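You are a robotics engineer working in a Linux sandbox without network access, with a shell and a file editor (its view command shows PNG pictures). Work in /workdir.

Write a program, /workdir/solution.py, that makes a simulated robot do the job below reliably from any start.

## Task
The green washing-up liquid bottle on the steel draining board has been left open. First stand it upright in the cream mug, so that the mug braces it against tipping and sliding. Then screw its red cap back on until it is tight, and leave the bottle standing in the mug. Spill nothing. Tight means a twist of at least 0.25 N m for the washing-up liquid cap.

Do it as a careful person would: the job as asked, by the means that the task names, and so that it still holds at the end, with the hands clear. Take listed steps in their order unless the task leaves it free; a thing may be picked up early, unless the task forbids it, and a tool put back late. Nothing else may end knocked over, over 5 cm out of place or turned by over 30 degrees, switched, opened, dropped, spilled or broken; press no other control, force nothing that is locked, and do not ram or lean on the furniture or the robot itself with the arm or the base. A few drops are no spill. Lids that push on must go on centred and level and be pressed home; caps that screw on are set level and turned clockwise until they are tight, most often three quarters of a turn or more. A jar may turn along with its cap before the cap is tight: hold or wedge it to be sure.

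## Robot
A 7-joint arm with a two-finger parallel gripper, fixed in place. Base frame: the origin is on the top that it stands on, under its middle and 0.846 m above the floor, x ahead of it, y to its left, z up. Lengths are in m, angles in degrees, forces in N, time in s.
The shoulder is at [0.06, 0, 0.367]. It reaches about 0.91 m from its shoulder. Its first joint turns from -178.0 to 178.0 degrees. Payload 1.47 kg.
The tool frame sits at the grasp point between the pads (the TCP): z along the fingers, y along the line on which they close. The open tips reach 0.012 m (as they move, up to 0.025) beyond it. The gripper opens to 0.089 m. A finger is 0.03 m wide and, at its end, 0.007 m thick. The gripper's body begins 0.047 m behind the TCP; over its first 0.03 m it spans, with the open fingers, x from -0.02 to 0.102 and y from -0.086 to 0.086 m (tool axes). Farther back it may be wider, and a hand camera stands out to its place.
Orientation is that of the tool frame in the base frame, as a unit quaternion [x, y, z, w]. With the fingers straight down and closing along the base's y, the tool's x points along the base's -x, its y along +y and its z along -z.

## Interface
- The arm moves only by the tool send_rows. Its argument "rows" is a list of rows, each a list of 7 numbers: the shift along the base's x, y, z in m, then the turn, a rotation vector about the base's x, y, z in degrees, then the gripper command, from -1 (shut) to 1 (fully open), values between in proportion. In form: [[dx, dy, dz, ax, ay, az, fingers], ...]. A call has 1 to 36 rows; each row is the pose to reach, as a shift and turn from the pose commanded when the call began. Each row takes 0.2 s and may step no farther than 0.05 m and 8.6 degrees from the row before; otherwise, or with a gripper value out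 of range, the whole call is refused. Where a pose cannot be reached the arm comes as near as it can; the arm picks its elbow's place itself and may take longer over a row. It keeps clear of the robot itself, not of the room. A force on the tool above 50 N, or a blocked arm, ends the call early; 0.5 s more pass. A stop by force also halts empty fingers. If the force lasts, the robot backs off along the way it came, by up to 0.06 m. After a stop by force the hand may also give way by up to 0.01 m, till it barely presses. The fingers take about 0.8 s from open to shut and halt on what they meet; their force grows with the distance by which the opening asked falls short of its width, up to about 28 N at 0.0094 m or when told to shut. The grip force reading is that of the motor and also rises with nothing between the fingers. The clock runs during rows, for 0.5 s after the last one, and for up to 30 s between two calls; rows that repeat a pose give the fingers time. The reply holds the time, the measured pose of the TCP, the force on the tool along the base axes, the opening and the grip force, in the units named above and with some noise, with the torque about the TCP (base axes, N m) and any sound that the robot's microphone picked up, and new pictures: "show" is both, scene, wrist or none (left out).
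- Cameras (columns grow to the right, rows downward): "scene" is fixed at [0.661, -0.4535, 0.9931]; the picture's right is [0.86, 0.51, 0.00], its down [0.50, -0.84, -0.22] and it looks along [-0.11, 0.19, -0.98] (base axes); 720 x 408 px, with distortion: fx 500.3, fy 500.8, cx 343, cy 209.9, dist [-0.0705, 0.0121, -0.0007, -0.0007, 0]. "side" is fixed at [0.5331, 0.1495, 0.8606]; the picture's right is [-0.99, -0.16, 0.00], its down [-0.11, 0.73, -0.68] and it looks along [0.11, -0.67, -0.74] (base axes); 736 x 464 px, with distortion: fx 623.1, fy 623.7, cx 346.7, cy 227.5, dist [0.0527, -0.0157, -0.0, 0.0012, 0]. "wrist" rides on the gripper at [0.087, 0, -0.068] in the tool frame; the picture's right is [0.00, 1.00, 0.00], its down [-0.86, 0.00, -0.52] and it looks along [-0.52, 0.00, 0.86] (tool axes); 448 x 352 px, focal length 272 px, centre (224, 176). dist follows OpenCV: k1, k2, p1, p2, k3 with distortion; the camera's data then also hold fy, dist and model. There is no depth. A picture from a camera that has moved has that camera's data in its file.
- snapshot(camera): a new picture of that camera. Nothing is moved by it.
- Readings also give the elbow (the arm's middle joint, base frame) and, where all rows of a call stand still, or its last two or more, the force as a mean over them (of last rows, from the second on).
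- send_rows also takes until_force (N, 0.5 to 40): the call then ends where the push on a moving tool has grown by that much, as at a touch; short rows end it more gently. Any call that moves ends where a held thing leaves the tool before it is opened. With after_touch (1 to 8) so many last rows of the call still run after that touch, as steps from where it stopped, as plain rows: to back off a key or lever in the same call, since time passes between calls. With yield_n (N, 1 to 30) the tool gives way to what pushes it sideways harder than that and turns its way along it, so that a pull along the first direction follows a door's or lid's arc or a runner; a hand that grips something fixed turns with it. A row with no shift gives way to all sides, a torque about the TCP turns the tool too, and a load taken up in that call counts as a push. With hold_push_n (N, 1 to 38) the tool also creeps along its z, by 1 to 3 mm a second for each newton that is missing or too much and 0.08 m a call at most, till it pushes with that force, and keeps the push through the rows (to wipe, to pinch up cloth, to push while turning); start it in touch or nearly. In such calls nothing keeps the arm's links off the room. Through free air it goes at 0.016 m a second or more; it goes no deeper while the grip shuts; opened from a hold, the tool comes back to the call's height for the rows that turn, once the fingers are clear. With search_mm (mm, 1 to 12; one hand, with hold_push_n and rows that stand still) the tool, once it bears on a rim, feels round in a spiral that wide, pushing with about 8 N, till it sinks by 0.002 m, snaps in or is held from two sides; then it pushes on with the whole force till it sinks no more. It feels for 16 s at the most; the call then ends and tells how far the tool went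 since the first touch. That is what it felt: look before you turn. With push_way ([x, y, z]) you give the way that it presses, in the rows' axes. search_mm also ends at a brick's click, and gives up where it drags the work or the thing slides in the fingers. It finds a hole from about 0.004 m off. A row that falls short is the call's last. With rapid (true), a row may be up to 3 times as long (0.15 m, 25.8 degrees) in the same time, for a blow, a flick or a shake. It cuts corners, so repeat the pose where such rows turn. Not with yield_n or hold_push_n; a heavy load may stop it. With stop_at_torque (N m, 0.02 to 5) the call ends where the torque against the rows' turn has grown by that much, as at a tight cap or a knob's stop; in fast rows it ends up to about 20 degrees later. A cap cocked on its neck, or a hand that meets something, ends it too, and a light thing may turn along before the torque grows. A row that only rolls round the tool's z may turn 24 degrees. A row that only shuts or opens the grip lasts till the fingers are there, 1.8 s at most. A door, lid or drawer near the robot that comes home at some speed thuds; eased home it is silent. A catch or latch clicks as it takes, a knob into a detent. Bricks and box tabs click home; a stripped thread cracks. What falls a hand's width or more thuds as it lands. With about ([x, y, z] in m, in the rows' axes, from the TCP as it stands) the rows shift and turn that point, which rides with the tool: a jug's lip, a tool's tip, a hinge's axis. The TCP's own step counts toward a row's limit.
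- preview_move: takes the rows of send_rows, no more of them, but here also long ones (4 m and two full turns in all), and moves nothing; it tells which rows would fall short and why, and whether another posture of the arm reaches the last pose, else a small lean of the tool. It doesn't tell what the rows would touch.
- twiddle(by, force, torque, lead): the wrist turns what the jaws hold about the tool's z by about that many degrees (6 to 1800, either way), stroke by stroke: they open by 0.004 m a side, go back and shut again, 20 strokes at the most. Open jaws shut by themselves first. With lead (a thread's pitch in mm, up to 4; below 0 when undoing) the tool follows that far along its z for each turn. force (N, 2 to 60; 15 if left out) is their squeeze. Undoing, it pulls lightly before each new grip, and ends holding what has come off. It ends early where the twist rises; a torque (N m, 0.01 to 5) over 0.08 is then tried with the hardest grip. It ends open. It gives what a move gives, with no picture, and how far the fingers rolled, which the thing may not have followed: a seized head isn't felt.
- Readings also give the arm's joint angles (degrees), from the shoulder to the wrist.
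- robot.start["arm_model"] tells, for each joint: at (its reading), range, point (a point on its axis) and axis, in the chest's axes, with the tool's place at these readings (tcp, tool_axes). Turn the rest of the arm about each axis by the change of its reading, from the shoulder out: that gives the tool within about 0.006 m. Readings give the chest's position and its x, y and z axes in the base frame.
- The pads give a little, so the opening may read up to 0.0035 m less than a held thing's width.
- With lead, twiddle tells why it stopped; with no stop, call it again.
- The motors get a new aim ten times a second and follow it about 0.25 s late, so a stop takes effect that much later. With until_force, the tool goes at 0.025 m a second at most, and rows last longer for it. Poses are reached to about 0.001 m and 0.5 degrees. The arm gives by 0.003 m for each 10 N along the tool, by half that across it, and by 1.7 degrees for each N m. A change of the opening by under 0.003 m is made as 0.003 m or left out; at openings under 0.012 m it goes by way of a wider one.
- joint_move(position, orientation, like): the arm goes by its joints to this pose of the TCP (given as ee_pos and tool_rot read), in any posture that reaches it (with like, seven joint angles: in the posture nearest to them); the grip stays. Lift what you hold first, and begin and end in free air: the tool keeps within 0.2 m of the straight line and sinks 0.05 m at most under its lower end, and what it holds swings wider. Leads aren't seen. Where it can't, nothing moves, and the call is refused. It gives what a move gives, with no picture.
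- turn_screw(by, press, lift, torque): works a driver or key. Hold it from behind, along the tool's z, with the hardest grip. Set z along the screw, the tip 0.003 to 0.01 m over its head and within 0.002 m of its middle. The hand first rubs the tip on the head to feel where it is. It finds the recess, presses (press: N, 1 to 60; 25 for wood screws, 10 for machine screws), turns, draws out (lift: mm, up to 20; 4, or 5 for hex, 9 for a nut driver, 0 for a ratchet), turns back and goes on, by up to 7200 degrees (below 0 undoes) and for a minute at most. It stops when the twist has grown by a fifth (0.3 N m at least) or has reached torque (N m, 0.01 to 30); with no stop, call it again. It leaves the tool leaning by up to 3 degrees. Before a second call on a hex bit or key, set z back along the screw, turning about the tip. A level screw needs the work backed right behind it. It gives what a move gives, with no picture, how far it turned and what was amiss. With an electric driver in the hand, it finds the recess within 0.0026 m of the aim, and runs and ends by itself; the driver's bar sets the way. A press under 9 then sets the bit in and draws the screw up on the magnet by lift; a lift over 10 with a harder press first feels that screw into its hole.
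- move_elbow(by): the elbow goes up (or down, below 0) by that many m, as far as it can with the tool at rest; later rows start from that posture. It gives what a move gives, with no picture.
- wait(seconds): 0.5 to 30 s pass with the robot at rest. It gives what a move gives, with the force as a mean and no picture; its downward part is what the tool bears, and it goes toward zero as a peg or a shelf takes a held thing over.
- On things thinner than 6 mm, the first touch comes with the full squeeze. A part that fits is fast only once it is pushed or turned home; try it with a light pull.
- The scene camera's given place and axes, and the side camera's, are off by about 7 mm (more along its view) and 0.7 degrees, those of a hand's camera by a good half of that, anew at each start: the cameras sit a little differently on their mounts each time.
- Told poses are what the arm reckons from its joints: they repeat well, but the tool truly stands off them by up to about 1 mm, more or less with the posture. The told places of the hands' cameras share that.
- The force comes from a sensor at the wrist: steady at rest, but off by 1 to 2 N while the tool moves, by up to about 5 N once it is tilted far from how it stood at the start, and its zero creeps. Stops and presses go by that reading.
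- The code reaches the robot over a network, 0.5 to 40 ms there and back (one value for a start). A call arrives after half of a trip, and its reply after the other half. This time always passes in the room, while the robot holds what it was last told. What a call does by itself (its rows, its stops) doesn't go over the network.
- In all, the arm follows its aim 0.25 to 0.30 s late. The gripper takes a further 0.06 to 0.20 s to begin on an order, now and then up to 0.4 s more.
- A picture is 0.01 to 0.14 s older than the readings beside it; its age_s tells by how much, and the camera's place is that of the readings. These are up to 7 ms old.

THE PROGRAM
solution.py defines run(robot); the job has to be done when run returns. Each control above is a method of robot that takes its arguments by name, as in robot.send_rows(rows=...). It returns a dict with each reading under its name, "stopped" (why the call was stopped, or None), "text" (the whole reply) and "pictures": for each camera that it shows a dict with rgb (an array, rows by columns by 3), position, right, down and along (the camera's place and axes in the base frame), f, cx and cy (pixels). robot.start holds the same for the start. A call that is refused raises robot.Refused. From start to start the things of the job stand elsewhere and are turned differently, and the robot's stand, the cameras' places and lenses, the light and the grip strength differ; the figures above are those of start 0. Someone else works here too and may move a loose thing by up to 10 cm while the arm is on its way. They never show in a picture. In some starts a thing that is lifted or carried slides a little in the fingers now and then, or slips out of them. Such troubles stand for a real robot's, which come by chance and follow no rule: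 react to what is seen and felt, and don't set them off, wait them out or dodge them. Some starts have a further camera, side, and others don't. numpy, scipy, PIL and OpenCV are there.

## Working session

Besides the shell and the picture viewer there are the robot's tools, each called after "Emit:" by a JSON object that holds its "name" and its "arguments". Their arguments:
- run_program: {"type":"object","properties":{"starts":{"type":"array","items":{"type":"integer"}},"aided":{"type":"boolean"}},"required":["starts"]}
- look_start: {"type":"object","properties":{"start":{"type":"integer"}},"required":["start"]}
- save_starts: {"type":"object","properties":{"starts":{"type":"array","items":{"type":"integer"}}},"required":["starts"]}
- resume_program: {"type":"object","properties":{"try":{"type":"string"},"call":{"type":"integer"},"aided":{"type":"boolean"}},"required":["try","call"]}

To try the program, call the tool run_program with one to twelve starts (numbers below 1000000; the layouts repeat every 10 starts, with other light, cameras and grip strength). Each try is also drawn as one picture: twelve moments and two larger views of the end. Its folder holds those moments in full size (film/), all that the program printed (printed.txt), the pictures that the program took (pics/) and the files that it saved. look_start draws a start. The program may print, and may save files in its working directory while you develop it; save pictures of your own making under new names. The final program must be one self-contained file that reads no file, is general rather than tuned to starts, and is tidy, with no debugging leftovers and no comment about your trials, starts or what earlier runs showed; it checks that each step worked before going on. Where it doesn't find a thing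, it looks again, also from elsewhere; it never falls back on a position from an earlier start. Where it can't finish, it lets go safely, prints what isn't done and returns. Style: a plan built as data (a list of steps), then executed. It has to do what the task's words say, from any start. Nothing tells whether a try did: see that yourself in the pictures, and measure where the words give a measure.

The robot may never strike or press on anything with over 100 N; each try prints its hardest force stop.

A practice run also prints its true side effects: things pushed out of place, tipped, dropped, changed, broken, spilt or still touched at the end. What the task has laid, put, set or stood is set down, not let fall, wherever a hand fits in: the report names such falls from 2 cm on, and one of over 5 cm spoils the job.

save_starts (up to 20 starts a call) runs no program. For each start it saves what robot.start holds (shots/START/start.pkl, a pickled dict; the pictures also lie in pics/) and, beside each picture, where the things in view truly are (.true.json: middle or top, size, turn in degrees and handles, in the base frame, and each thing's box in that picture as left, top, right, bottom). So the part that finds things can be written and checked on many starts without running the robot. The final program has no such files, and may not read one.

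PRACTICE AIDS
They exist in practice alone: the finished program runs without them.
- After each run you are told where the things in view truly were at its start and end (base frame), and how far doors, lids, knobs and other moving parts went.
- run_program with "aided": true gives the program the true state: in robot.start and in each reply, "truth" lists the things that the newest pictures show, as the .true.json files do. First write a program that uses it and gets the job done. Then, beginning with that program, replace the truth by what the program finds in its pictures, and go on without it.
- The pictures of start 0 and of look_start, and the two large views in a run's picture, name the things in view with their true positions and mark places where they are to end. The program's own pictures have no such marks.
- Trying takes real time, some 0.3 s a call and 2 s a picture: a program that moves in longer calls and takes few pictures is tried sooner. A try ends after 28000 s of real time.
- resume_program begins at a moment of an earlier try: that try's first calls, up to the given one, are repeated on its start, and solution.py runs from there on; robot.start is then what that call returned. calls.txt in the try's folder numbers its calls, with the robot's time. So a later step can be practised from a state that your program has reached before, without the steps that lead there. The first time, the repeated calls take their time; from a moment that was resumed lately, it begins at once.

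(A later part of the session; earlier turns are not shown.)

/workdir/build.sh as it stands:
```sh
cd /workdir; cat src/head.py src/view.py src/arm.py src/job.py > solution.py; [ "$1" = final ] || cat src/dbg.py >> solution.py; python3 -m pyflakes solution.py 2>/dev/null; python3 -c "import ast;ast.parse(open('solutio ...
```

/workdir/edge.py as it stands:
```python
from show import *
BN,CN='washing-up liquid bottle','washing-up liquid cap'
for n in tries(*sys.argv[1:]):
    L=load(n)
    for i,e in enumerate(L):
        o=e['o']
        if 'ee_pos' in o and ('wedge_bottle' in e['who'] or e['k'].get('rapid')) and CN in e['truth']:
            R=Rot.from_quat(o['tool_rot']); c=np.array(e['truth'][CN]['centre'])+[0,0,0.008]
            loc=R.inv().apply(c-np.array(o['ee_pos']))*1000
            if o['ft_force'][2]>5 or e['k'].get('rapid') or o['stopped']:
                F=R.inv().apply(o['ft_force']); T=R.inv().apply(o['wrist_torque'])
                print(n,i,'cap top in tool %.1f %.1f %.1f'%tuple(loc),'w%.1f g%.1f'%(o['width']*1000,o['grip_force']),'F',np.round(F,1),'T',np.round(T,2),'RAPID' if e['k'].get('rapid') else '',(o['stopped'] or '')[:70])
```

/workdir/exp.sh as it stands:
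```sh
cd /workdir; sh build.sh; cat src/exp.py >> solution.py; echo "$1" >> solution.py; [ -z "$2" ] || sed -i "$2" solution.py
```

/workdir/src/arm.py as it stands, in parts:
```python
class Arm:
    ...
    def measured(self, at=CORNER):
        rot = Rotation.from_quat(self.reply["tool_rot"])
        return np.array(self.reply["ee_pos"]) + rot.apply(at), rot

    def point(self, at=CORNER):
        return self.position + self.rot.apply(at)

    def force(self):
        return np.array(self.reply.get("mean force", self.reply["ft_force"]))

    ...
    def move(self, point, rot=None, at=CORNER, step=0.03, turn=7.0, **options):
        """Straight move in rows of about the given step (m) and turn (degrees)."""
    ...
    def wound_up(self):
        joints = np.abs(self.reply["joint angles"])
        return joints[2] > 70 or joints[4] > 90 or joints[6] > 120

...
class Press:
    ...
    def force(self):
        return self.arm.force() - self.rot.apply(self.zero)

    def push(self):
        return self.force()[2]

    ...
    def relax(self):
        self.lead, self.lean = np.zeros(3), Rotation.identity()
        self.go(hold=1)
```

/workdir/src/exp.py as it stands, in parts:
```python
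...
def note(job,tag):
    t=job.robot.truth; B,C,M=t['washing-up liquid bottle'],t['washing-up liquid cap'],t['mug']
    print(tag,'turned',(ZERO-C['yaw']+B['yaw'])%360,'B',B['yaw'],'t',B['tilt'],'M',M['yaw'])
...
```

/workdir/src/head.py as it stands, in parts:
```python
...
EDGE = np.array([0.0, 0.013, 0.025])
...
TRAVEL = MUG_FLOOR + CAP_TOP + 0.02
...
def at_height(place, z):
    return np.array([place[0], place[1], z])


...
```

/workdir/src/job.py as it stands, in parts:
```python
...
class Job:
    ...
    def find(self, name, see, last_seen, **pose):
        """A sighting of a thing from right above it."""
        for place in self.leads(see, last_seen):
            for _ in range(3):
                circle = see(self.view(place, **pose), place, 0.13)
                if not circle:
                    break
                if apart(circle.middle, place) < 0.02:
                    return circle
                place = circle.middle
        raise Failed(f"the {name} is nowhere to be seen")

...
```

```bash
cd /workdir && python3 edge.py 58 | grep -B1 RAPID | grep -v '^--'; python3 edge.py 57 | grep -B1 RAPID | grep -v '^--'; cat src/exp.py; ls runs | tail -30
```

```text
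58.50 106 cap top in tool 0.5 16.0 24.2 w27.6 g3.9 F [  0.9   5.9 -23.7] T [-0.53  0.32 -0.06]  
58.50 107 cap top in tool 0.8 14.7 24.0 w26.7 g3.1 F [  1.2   5.2 -21.7] T [-0.39  0.11 -0.13] RAPID 
58.58 108 cap top in tool -1.7 16.5 24.5 w27.6 g4.0 F [  2.1   5.9 -24.7] T [-0.56  0.27 -0.04]  
58.58 109 cap top in tool -1.7 17.1 24.4 w27.3 g2.7 F [  3.    4.7 -21. ] T [-0.42  0.22 -0.11] RAPID 
58.60 109 cap top in tool -0.1 16.2 24.3 w27.2 g3.8 F [  1.7   6.2 -24.3] T [-0.55  0.22 -0.08]  
58.60 110 cap top in tool 10.4 28.9 3.2 w32.0 g1.3 F [-0.  -0.4 -0.4] T [-0.09 -0.02 -0.01] RAPID 
58.60 133 cap top in tool -0.4 16.7 24.2 w28.0 g4.5 F [  1.6   5.6 -23.9] T [-0.6   0.17 -0.1 ]  
58.60 134 cap top in tool 0.5 16.0 24.1 w27.2 g3.5 F [  1.2   4.6 -20.8] T [-0.53  0.03 -0.15] RAPID 
58.61 98 cap top in tool -0.4 15.6 24.5 w27.3 g4.1 F [  1.8   6.3 -23.8] T [-0.46  0.28 -0.04]  
58.61 99 cap top in tool 3.0 6.9 4.2 w29.2 g8.0 F [-0.2  0.6 -4.1] T [0.03 0.03 0.  ] RAPID 
58.62 95 cap top in tool -0.5 16.4 24.2 w29.9 g7.2 F [  1.1  12.5 -21.4] T [-0.62  0.23 -0.04]  
58.62 96 cap top in tool -0.5 16.6 24.0 w29.2 g6.3 F [  1.9  10.9 -19.2] T [-0.56  0.18 -0.16] RAPID 
58.63 113 cap top in tool 1.5 15.1 23.9 w27.2 g4.6 F [  1.1   6.5 -24.3] T [-0.54  0.16 -0.12]  
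58.63 114 cap top in tool 0.7 13.3 23.5 w27.2 g3.7 F [  1.8   5.8 -21.3] T [-0.44  0.04 -0.2 ] RAPID 
58.64 108 cap top in tool -0.8 16.5 24.8 w27.2 g5.2 F [  1.4   8.8 -23.3] T [-0.51  0.32 -0.02]  
58.64 109 cap top in tool -0.8 16.4 24.2 w27.2 g4.0 F [  2.1   6.7 -19.9] T [-0.45  0.22 -0.07] RAPID 
58.65 97 cap top in tool -0.6 16.9 25.4 w28.8 g8.4 F [  1.4  15.7 -19.1] T [-0.63  0.29  0.03]  
58.65 98 cap top in tool -0.2 17.1 25.0 w28.5 g7.6 F [  2.1  13.7 -18.3] T [-0.59  0.23 -0.09] RAPID 
58.66 97 cap top in tool -0.8 16.0 24.3 w28.5 g4.5 F [  1.3   6.7 -24.2] T [-0.53  0.18 -0.11]  
58.66 98 cap top in tool -0.1 15.2 24.1 w27.3 g3.6 F [  1.8   4.9 -22.4] T [-0.44 -0.02 -0.15] RAPID 
58.67 106 cap top in tool 1.5 14.8 24.6 w27.9 g3.9 F [  1.1   6.1 -23.7] T [-0.53  0.26 -0.07]  
58.67 107 cap top in tool 0.8 13.8 24.4 w26.9 g3.3 F [  1.6   4.8 -20.1] T [-0.4   0.22 -0.14] RAPID 
58.68 96 cap top in tool -0.6 15.4 24.6 w27.7 g3.9 F [  1.3   6.2 -24.3] T [-0.48  0.32 -0.07]  
58.68 97 cap top in tool 12.3 24.0 4.7 w31.5 g1.3 F [0.2 0.4 0. ] T [ 0.04 -0.05 -0.01] RAPID 
58.68 120 cap top in tool -0.7 17.6 24.9 w27.4 g4.0 F [  1.9   5.9 -23.5] T [-0.53  0.24 -0.1 ]  
58.68 121 cap top in tool 14.0 19.0 7.4 w33.8 g10.3 F [ 0.4 -0.1  1.9] T [ 0.02 -0.07 -0.02] RAPID stopped in row 5: the force on the tool passed its limit at 50 N (the 
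58.69 105 cap top in tool 0.1 14.8 24.1 w27.2 g4.2 F [  0.5   6.3 -24.7] T [-0.57  0.17 -0.1 ]  
58.69 106 cap top in tool 0.8 13.2 23.9 w27.2 g3.6 F [  1.9   4.7 -21.3] T [-0.49  0.   -0.16] RAPID 

def twist2(self, press, axis, rows):
    firm, poses = press.lead, []
    for push, turn in rows:
        poses.append((press.point + press.lead_for(push), press.lean * about(axis, -turn) * press.rot))
    press.rot = about(axis, -turn) * press.rot
    try: self.arm.follow(poses, EDGE, rapid=True)
    except Failed as reason: return str(reason)[:70]
    f=press.force().round(1)
    press.relax()
    return f
def note(job,tag):
    t=job.robot.truth; B,C,M=t['washing-up liquid bottle'],t['washing-up liquid cap'],t['mug']
    print(tag,'turned',(ZERO-C['yaw']+B['yaw'])%360,'B',B['yaw'],'t',B['tilt'],'M',M['yaw'])
def run(robot):
    global ZERO
    spy=Spy(robot); job=Job(spy); spy.snapshot(camera='wrist'); job.mug=np.array(spy.truth['washing-up liquid bottle']['centre'][:2])
    try: job.calibrate()
    except Failed: job.calibrate()
    t=spy.truth; B,C=t['washing-up liquid bottle'],t['washing-up liquid cap']
    T=[(.7,-.247,246),(.706,-.178,247),(.792,-.206,248),(.638,-.242,248),(.754,-.209,249),(.824,-.17,248),(.634,-.247,245),(.648,-.274,248),(.718,-.18,248),(.674,-.209,247)]
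    ZERO=min(T,key=lambda t:apart(t,job.mug))[2]+C['yaw']-B['yaw']
    for rows in ROUNDS:
        job.stand_bottle(bearing(job.mug) + 35)
        press, axis = job.wedge_bottle(); note(job,'jam %s k%.2f'%([round(v) for v in job.arm.reply['joint angles']],press.push()/1000/(job.arm.measured(EDGE)[0][2]-job.arm.point(EDGE)[2])))
        r=twist2(job,press,axis,rows); note(job,f'  {rows[2:-3]} {r}')
        job.arm.move(job.arm.point(EDGE) - at_height(axis, 0), at=EDGE, step=0.003)
        job.arm.move(at_height(job.arm.point(EDGE), TRAVEL + 0.005), at=EDGE, step=0.004)
def prof(F,step,n,end=0): return [(F/2+14,0),(F,0)]+[(F+end*(k+1)/n,step*(k+1)) for k in range(n)]+[(F+end,step*n),(34,step*n),(24,step*n)]
054_start46
054_start47
054_start48
054_start49
055_start46
056_start40
056_start45
056_start50
056_start51
056_start52
056_start53
056_start54
056_start55
056_start56
056_start57
056_start58
056_start59
057_start58
058_start50
058_start58
058_start60
058_start61
058_start62
058_start63
058_start64
058_start65
058_start66
058_start67
058_start68
058_start69Traceback (most recent call last):
  File "/workdir/edge.py", line 4, in <module>
    L=load(n)
  File "/workdir/show.py", line 4, in load
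    r,k=n.split('.'); return pickle.load(open(glob.glob(f'/workdir/runs/{int(r):03d}_start{k}/**/log.pkl',recursive=True)[0],'rb'))
                                              ~~~~~~~~~~~~~~~~~~~~~~~~~~~~~~~~~~~~~~~~~~~~~~~~~~~~~~~~~~~~~~~~~~~~~~~~~~~^^^
IndexError: list index out of range
```

```bash
cd /workdir && sed -n 92,102p runs/058_start68/calls.txt | cut -c1-200; cp solution.py solution_dev.py; cat > solution.py <<'EOF'
import numpy as np
from PIL import Image
def run(robot):
    print(robot.start["ee_pos"], robot.start["tool_rot"], robot.start["width"], robot.start["ft_force"])
    for cam in ("wrist","scene","side"):
        try:
            o=robot.snapshot(camera=cam)
            Image.fromarray(np.asarray(o["pictures"][cam]["rgb"])).save(f"look_{cam}.png")
        except Exception as e: print(e)
    print([ (t["name"],t.get("centre"),t.get("tilt")) for t in (o["truth"]["things"] if isinstance(o["truth"],dict) else o["truth"]) if "washing" in t["name"]])
EOF
```

```text
92 182.1 s send_rows
93 183.6 s send_rows
94 184.8 s send_rows
95 186.5 s send_rows
96 187.9 s send_rows
97 190.3 s send_rows
98 192.3 s send_rows
99 193.6 s send_rows
100 195.6 s send_rows
101 198.1 s send_rows
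102 199.8 s send_rows
```

Emit:
{"name": "resume_program", "arguments": {"try": "058_start68", "call": 97, "aided": true}}

```text
start 68: the program ran to its end; ended at 191 s after 3 calls; force stops 0; side effects: none; picture: runs/059_start68/film.png
truly, at the start (base frame, m): washing-up liquid bottle middle [0.641, -0.24, 0.143], turned 11.0 degrees; china mug top [0.718, -0.18, 0.059], turned 31.0 degrees
truly, at the end (base frame, m): washing-up liquid bottle middle [0.715, -0.194, 0.15], turned 169.0 degrees; china mug top [0.718, -0.182, 0.059], turned 29.0 degrees; washing-up liquid cap middle [0.715, -0.196, 0.238], turned 128.0 degrees; mug middle [0.733, -0.173, 0.099], turned 29.0 degrees
truly, parts that move: cold tap spout turns from 0 (shut) to 60 (open) degrees: 0 at the start, 0 to 0 on the way, 0 at the end; pedal bin lid turns from 0 (shut) to 75 (open) degrees: -0 at the start, -0 to -0 on the way, -0 at the end
[0.6877, -0.1768, 0.2478] [0.959, 0.275, 0.017, 0.06] 0.0315 [0.4, -0.2, 0.0]
[('washing-up liquid bottle', [0.716, -0.194, 0.15], 1), ('washing-up liquid cap', [0.717, -0.196, 0.238], 1)]
```

```bash
cd /workdir && cp solution_dev.py solution.py; find runs/059_start68 -name "*.png" | head -30; python3 -c "
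from PIL import Image
import glob
ims=[Image.open(f).convert('RGB') for f in sorted(glob.glob('runs/059_start68/**/look_*.png',recursive=True))]
ims=[i.resize((int(i.width*700/i.height),700)) for i in ims]
W=sum(i.width for i in ims); o=Image.new('RGB',(W,700)); x=0
for i in ims: o.paste(i,(x,0)); x+=i.width
o.save('v/lost.png'); print(o.size)"
```

```text
runs/059_start68/look_wrist.png
runs/059_start68/film/06_95s.png
runs/059_start68/film/07_114s.png
runs/059_start68/film/11_191s.png
runs/059_start68/film/04_63s.png
runs/059_start68/film/10_175s.png
runs/059_start68/film/01_17s.png
runs/059_start68/film/00_0s.png
runs/059_start68/film/08_130s.png
runs/059_start68/film/03_50s.png
runs/059_start68/film/09_155s.png
runs/059_start68/film/05_83s.png
runs/059_start68/film/02_28s.png
runs/059_start68/look_scene.png
runs/059_start68/look_side.png
runs/059_start68/pics/125_wrist.png
runs/059_start68/pics/127_side.png
runs/059_start68/pics/126_scene.png
runs/059_start68/film.png
(3235, 700)
```

View /workdir/v/lost.png

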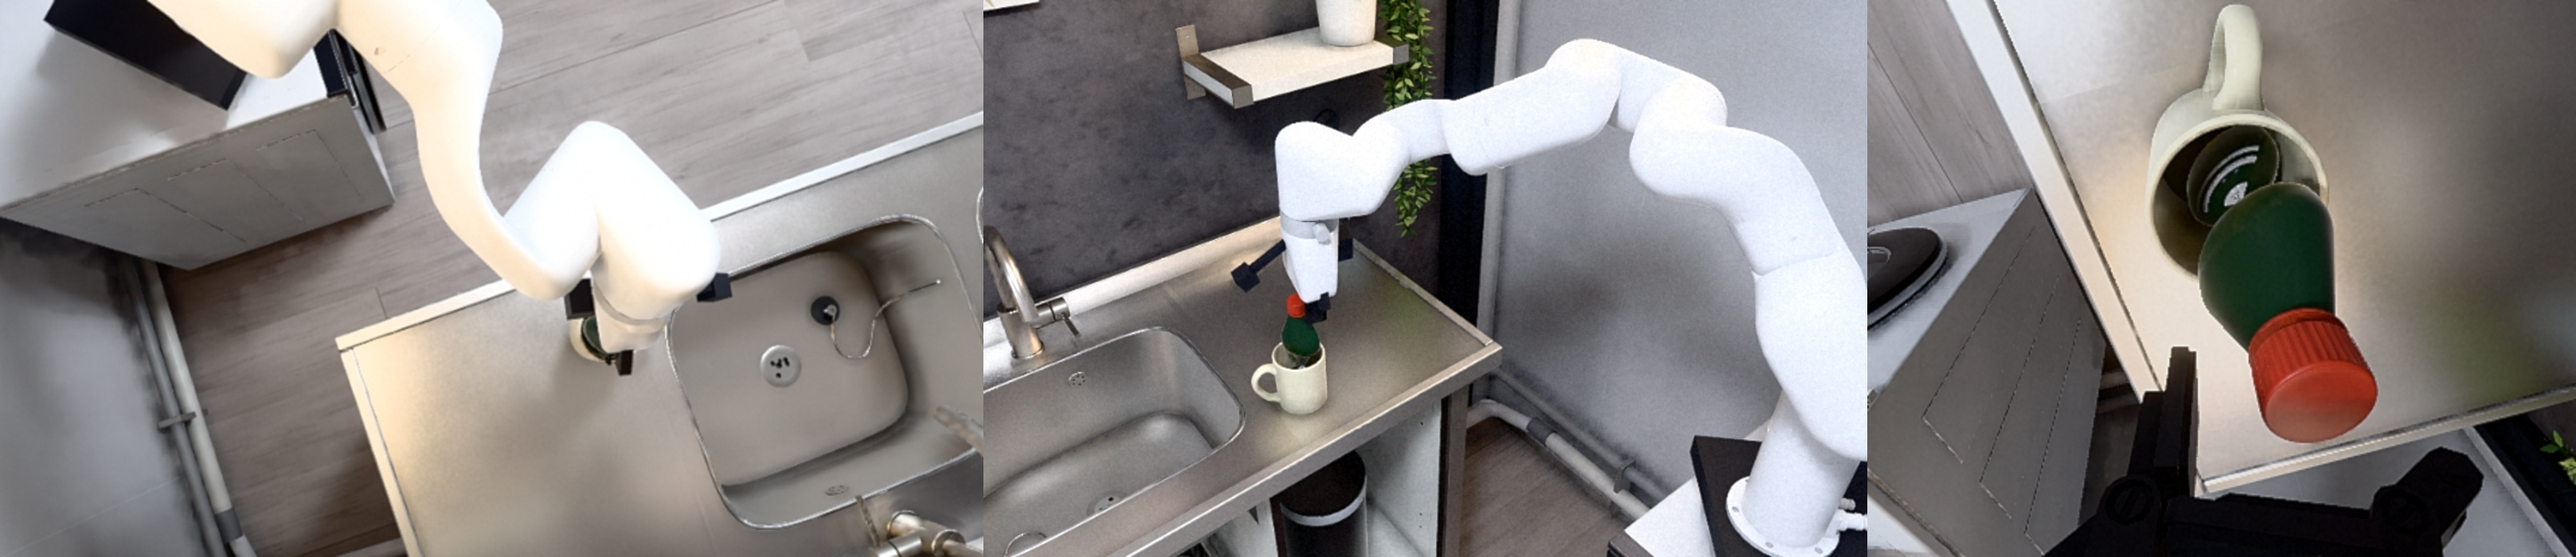

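```bash
cd /workdir && python3 rounds.py 56 54; sed -i 's/joints\[6\] > 120/joints[6] > 90/' src/arm.py; sed -i 's/    f=press.force().round(1)/    f=(press.force().round(1), self.arm.reply["width"])/' src/exp.py; sh exp.sh "ROUNDS=[prof(47,22,2)]*5" 's/^EDGE = .*/EDGE = np.array([0.0, 0.009, 0.025])/'
```

```text
56.40 [99] off -2.4,-1.5 jamB-22 251>270 B-24 M-20 F27.7>24.0 
56.45 [93] off -2.2,-0.1 jamB-24 254>270 B-26 M-14 F27.1>25.3 
56.50 [109] off -0.7,1.2 jamB-30 331>352 B-11 M-10 F27.9>25.1 
      [134] off -0.7,1.2 jamB-30 352>352 B-13 M-10 F28.3>24.7 
56.51 [91] off -0.9,0.3 jamB-26 250>270 B-18 M-14 F26.7>24.4 
56.52 [98] off -1.9,0.7 jamB-29 251>270 B-14 M-13 F27.2>1.4 r6@52
56.53 [101] off -2.2,-0.6 jamB-22 252>271 B-27 M-16 F28.2>25.7 
56.54 [101] off -2.5,1.9 jamB-29 252>269 B-13 M-11 F28.2>24.5 
      [126] off -2.5,-1.2 jamB-26 269>271 B-9 M-8 F27.5>24.2 
56.55 [131] off -2.6,-1.1 jamB-26 255>270 B-25 M-9 F27.8>4.6 r6@52
      [156] off -1.8,0.8 jamB-30 271>271 B-9 M-2 F27.4>25.5 
56.56 [91] off -1.0,0.2 jamB-27 251>269 B-6 M-4 F27.3>23.7 
      [124] off 0.0,0.0 jamB-27 269>271 B-6 M-4 F26.9>23.4 
56.57 [114] off -2.0,0.3 jamB-27 250>269 B-7 M-5 F27.2>23.3 
      [138] off -1.0,0.2 jamB-27 268>271 B-5 M-4 F27.9>23.2 
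56.58 [99] off -2.2,-0.2 jamB-26 252>267 B-6 M-4 F29.0>23.9 
      [123] off -0.3,-0.9 jamB-24 268>268 B-2 M0 F27.7>24.6 
      [148] off -2.2,-0.3 jamB-26 268>268 B-2 M0 F28.1>23.7 
      [172] off -1.3,-0.6 jamB-26 268>267 B-2 M0 F28.1>23.1 
56.59 [99] off -1.6,1.5 jamB-27 252>270 B-25 M-6 F27.3>23.8 
      [123] off -1.9,0.6 jamB-27 270>270 B-20 M-16 F27.2>24.8 
54.33 [110] off 1.0,-0.2 jamB-23 252>268 B-2 M-1 F27.9>24.7 
      [134] off 0.2,1.0 jamB-29 268>271 B-4 M-3 F27.9>3.3 r6@51
      [157] off -0.2,-1.0 jamB-25 271>271 B-7 M-4 F27.0>24.8 
54.35 [94] off -2.2,-0.1 jamB-27 255>271 B-21 M-11 F28.6>27.6 
54.40 
54.41 [92] off 0.0,0.0 jamB-26 252>269 B-5 M-3 F27.9>24.1 
54.42 [92] off 0.0,0.0 jamB-25 253>269 B-23 M-10 F28.1>25.7 
54.43 [101] off -1.2,-0.7 jamB-23 251>270 B-19 M-16 F27.6>2.8 r6@52
54.44 [98] off -0.7,-1.9 jamB-22 251>270 B-21 M-18 F27.3>24.6 
54.45 
54.46 [118] off 1.2,0.8 jamB-26 253>270 B0 M0 F27.1>2.3 r5@53
      [141] off 0.2,1.0 jamB-31 271>270 B-20 M-1 F27.9>25.1 
      [165] off 1.0,-0.2 jamB-26 270>270 B-26 M-3 F26.7>23.2 
54.47 [100] off -1.2,-0.8 jamB-23 251>270 B-22 M-19 F26.9>24.2 
54.48 [90] off 0.3,0.9 jamB-24 252>268 B-14 M-4 F28.2>24.7 
54.49 [99] off 0.0,0.0 jamB-23 251>268 B-16 M-9 F27.5>23.9 
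895 solution.py
```

Emit:
{"name": "resume_program", "arguments": {"try": "058_start68", "call": 87, "aided": true}}

```text
start 68: the program ran to its end; ended at 376 s after 111 calls; force stops 2, the hardest at 50 N; side effects: china mug was pushed out of place; picture: runs/060_start68/film.png
truly, at the start (base frame, m): washing-up liquid bottle middle [0.641, -0.24, 0.143], turned 11.0 degrees; china mug top [0.718, -0.18, 0.059], turned 31.0 degrees
truly, at the end (base frame, m): washing-up liquid bottle middle [0.703, -0.226, 0.15], turned 133.0 degrees; china mug top [0.711, -0.22, 0.059], turned -87.0 degrees; washing-up liquid cap middle [0.703, -0.226, 0.237], turned 75.0 degrees; mug middle [0.712, -0.237, 0.099], turned -87.0 degrees
truly, parts that move: cold tap spout turns from 0 (shut) to 60 (open) degrees: 0 at the start, 0 to 0 on the way, 0 at the end; pedal bin lid turns from 0 (shut) to 75 (open) degrees: -0 at the start, -0 to -0 on the way, -0 at the end
jam [-22, 33, 6, 85, -4, 52, -91] k1.00 turned 254.0 B 175.0 t 3 M 31.0
  [(47.0, 22), (47.0, 44)] (array([ 2.5, -0.3, 23.1]), 0.0186) turned 271.0 B 149.0 t 3 M 17.0
jam [-28, 34, 15, 84, -10, 53, -89] k0.98 turned 271.0 B 167.0 t 3 M 14.0
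  [(47.0, 22), (47.0, 44)] stopped in row 6: the force on the tool passed its limit at 50 N (the  turned 270.0 B 131.0 t 1 M -11.0
jam [-24, 34, 7, 83, -4, 53, -93] k0.95 turned 271.0 B 167.0 t 2 M -13.0
  [(47.0, 22), (47.0, 44)] (array([ 1.4, -1.9, 25.2]), 0.0198) turned 270.0 B 132.0 t 2 M -35.0
jam [-22, 33, 4, 83, -2, 53, -94] k0.97 turned 271.0 B 167.0 t 3 M -38.0
  [(47.0, 22), (47.0, 44)] stopped in row 5: the force on the tool passed its limit at 50 N (the  turned 271.0 B 141.0 t 1 M -56.0
jam [-29, 34, 13, 83, -9, 54, -89] k0.98 turned 271.0 B 165.0 t 2 M -57.0
  [(47.0, 22), (47.0, 44)] (array([ 1.9, -2.1, 24.3]), 0.0198) turned 270.0 B 132.0 t 3 M -87.0
```

```bash
cd /workdir && sed -i 's/return str(reason)\[:70\]/return str(reason)[8:17]+str(reason)[55:66]+" w%.4f"%self.arm.reply["width"]/' src/exp.py; sh exp.sh "ROUNDS=[prof(46.5,22,2)]*6" 's/^EDGE = .*/EDGE = np.array([0.0, 0.009, 0.025])/'; python3 show.py 58.60 99 102;  python3 show.py 58.61 88 91
```

```text
895 solution.py
99 192 tighten 661,-232,265 F-0.1 w88.8 * B 699,-248,150 16 | M 700,-248,59 -152 | C 699,-248,237 169  
100 196 tighten 689,-266,268 F0.3 w25.6  B 699,-248,150 16 | M 700,-248,59 -152 | C 699,-248,237 169  
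101 197 tighten 689,-266,268 F0.0 w25.6  B 699,-248,150 16 | M 700,-248,59 -152 | C 699,-248,237 169  OOR
102 198 tighten 689,-265,248 F0.3 w25.6  B 699,-248,150 16 | M 700,-248,59 -152 | C 699,-248,237 169  
88 170 tighten 703,-178,265 F0.1 w46.4  B 705,-179,150 21 | M 706,-178,59 69 | C 705,-179,237 164  OOR
89 172 tighten 665,-167,266 F0.4 w88.8 * B 705,-179,150 21 | M 706,-178,59 69 | C 705,-179,237 164  
90 177 tighten 697,-197,267 F0.2 w25.6  B 705,-179,150 21 | M 706,-178,59 69 | C 705,-179,237 164  
91 178 tighten 697,-197,248 F0.4 w25.6  B 705,-179,150 21 | M 706,-178,59 69 | C 705,-179,237 164  
```

Emit:
{"name": "resume_program", "arguments": {"try": "058_start60", "call": 100, "aided": true}}

```text
start 60: the program ran to its end; ended at 462 s after 141 calls; force stops 1, the hardest at 50 N; side effects: china mug was pushed out of place; picture: runs/061_start60/film.png
truly, at the start (base frame, m): washing-up liquid bottle middle [0.733, -0.46, 0.143], turned -173.0 degrees; china mug top [0.7, -0.247, 0.059], turned -152.0 degrees
truly, at the end (base frame, m): washing-up liquid bottle middle [0.682, -0.294, 0.15], turned -51.0 degrees; china mug top [0.689, -0.288, 0.059], turned 98.0 degrees; washing-up liquid cap middle [0.683, -0.293, 0.237], turned 80.0 degrees; mug middle [0.687, -0.27, 0.099], turned 98.0 degrees
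truly, parts that move: pedal bin lid turns from 0 (shut) to 75 (open) degrees: -0 at the start, -0 to -0 on the way, -0 at the end
jam [-34, 34, 15, 83, -9, 54, -91] k1.00 turned 252.0 B -10.0 t 3 M -153.0
  [(46.5, 22), (46.5, 44)] (array([ 1.7, -0.7, 23. ]), 0.0192) turned 267.0 B -38.0 t 2 M -162.0
jam [-32, 34, 13, 83, -8, 53, -89] k0.96 turned 267.0 B -18.0 t 3 M -165.0
  [(46.5, 22), (46.5, 44)] (array([ 0.8, -1.7, 23.9]), 0.0196) turned 268.0 B -53.0 t 2 M 173.0
jam [-33, 35, 12, 82, -8, 54, -92] k0.99 turned 268.0 B -19.0 t 3 M 169.0
  [(46.5, 22), (46.5, 44)] (array([ 0.4, -1.8, 24.5]), 0.0192) turned 268.0 B -55.0 t 2 M 145.0
jam [-33, 34, 12, 83, -7, 53, -92] k0.96 turned 269.0 B -15.0 t 2 M 142.0
  [(46.5, 22), (46.5, 44)] in row 6:t at 50 N ( w0.0300 turned 269.0 B -46.0 t 2 M 131.0
jam [-34, 36, 11, 81, -7, 54, -96] k0.99 turned 269.0 B -15.0 t 2 M 128.0
  [(46.5, 22), (46.5, 44)] (array([ 1.5,  0.2, 23. ]), 0.0192) turned 268.0 B -53.0 t 2 M 120.0
jam [-34, 35, 11, 82, -7, 54, -93] k0.96 turned 269.0 B -19.0 t 3 M 117.0
  [(46.5, 22), (46.5, 44)] (array([ 0.9, -1. , 25.1]), 0.0188) turned 269.0 B -51.0 t 2 M 98.0
```

Emit:
{"name": "resume_program", "arguments": {"try": "058_start61", "call": 89, "aided": true}}

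```text
start 61: the program ran to its end; ended at 457 s after 159 calls; force stops 0; side effects: china mug was pushed out of place; picture: runs/062_start61/film.png
truly, at the start (base frame, m): washing-up liquid bottle middle [0.757, -0.431, 0.143], turned -177.0 degrees; china mug top [0.706, -0.178, 0.059], turned 69.0 degrees; mug middle [0.712, -0.161, 0.099], turned 69.0 degrees
truly, at the end (base frame, m): washing-up liquid bottle middle [0.689, -0.246, 0.15], turned -56.0 degrees; china mug top [0.697, -0.24, 0.059], turned -122.0 degrees; washing-up liquid cap middle [0.689, -0.246, 0.237], turned 64.0 degrees; mug middle [0.688, -0.256, 0.099], turned -122.0 degrees
truly, parts that move: pedal bin lid turns from 0 (shut) to 75 (open) degrees: -0 at the start, -0 to -0 on the way, -0 at the end
jam [-31, 31, 18, 88, -12, 52, -86] k0.98 turned 251.0 B -7.0 t 3 M 69.0
  [(46.5, 22), (46.5, 44)] (array([ 2. , -1.1, 24.6]), 0.0189) turned 266.0 B -35.0 t 3 M 63.0
jam [-30, 31, 16, 88, -10, 51, -88] k0.97 turned 266.0 B -4.0 t 3 M 63.0
  [(46.5, 22), (46.5, 44)] (array([ 1.4, -1. , 24.7]), 0.0191) turned 270.0 B -41.0 t 3 M 29.0
jam [-30, 32, 15, 86, -9, 53, -90] k0.99 turned 270.0 B -9.0 t 3 M 26.0
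  [(46.5, 22), (46.5, 44)] (array([ 1. , -2.3, 23.8]), 0.0191) turned 270.0 B -48.0 t 3 M -10.0
jam [-23, 32, 5, 86, -2, 52, -96] k0.98 turned 270.0 B -12.0 t 3 M -13.0
  [(46.5, 22), (46.5, 44)] (array([ 0.3, -3.2, 25. ]), 0.0191) turned 269.0 B -47.0 t 3 M -46.0
jam [-32, 33, 15, 86, -9, 53, -92] k1.02 turned 270.0 B -12.0 t 3 M -49.0
  [(46.5, 22), (46.5, 44)] (array([ 0.3, -2.2, 23.6]), 0.0189) turned 270.0 B -50.0 t 3 M -84.0
jam [-31, 32, 13, 86, -8, 53, -88] k1.00 turned 270.0 B -17.0 t 3 M -88.0
  [(46.5, 22), (46.5, 44)] (array([ 0.1, -3.1, 24.2]), 0.0189) turned 270.0 B -56.0 t 3 M -122.0
```

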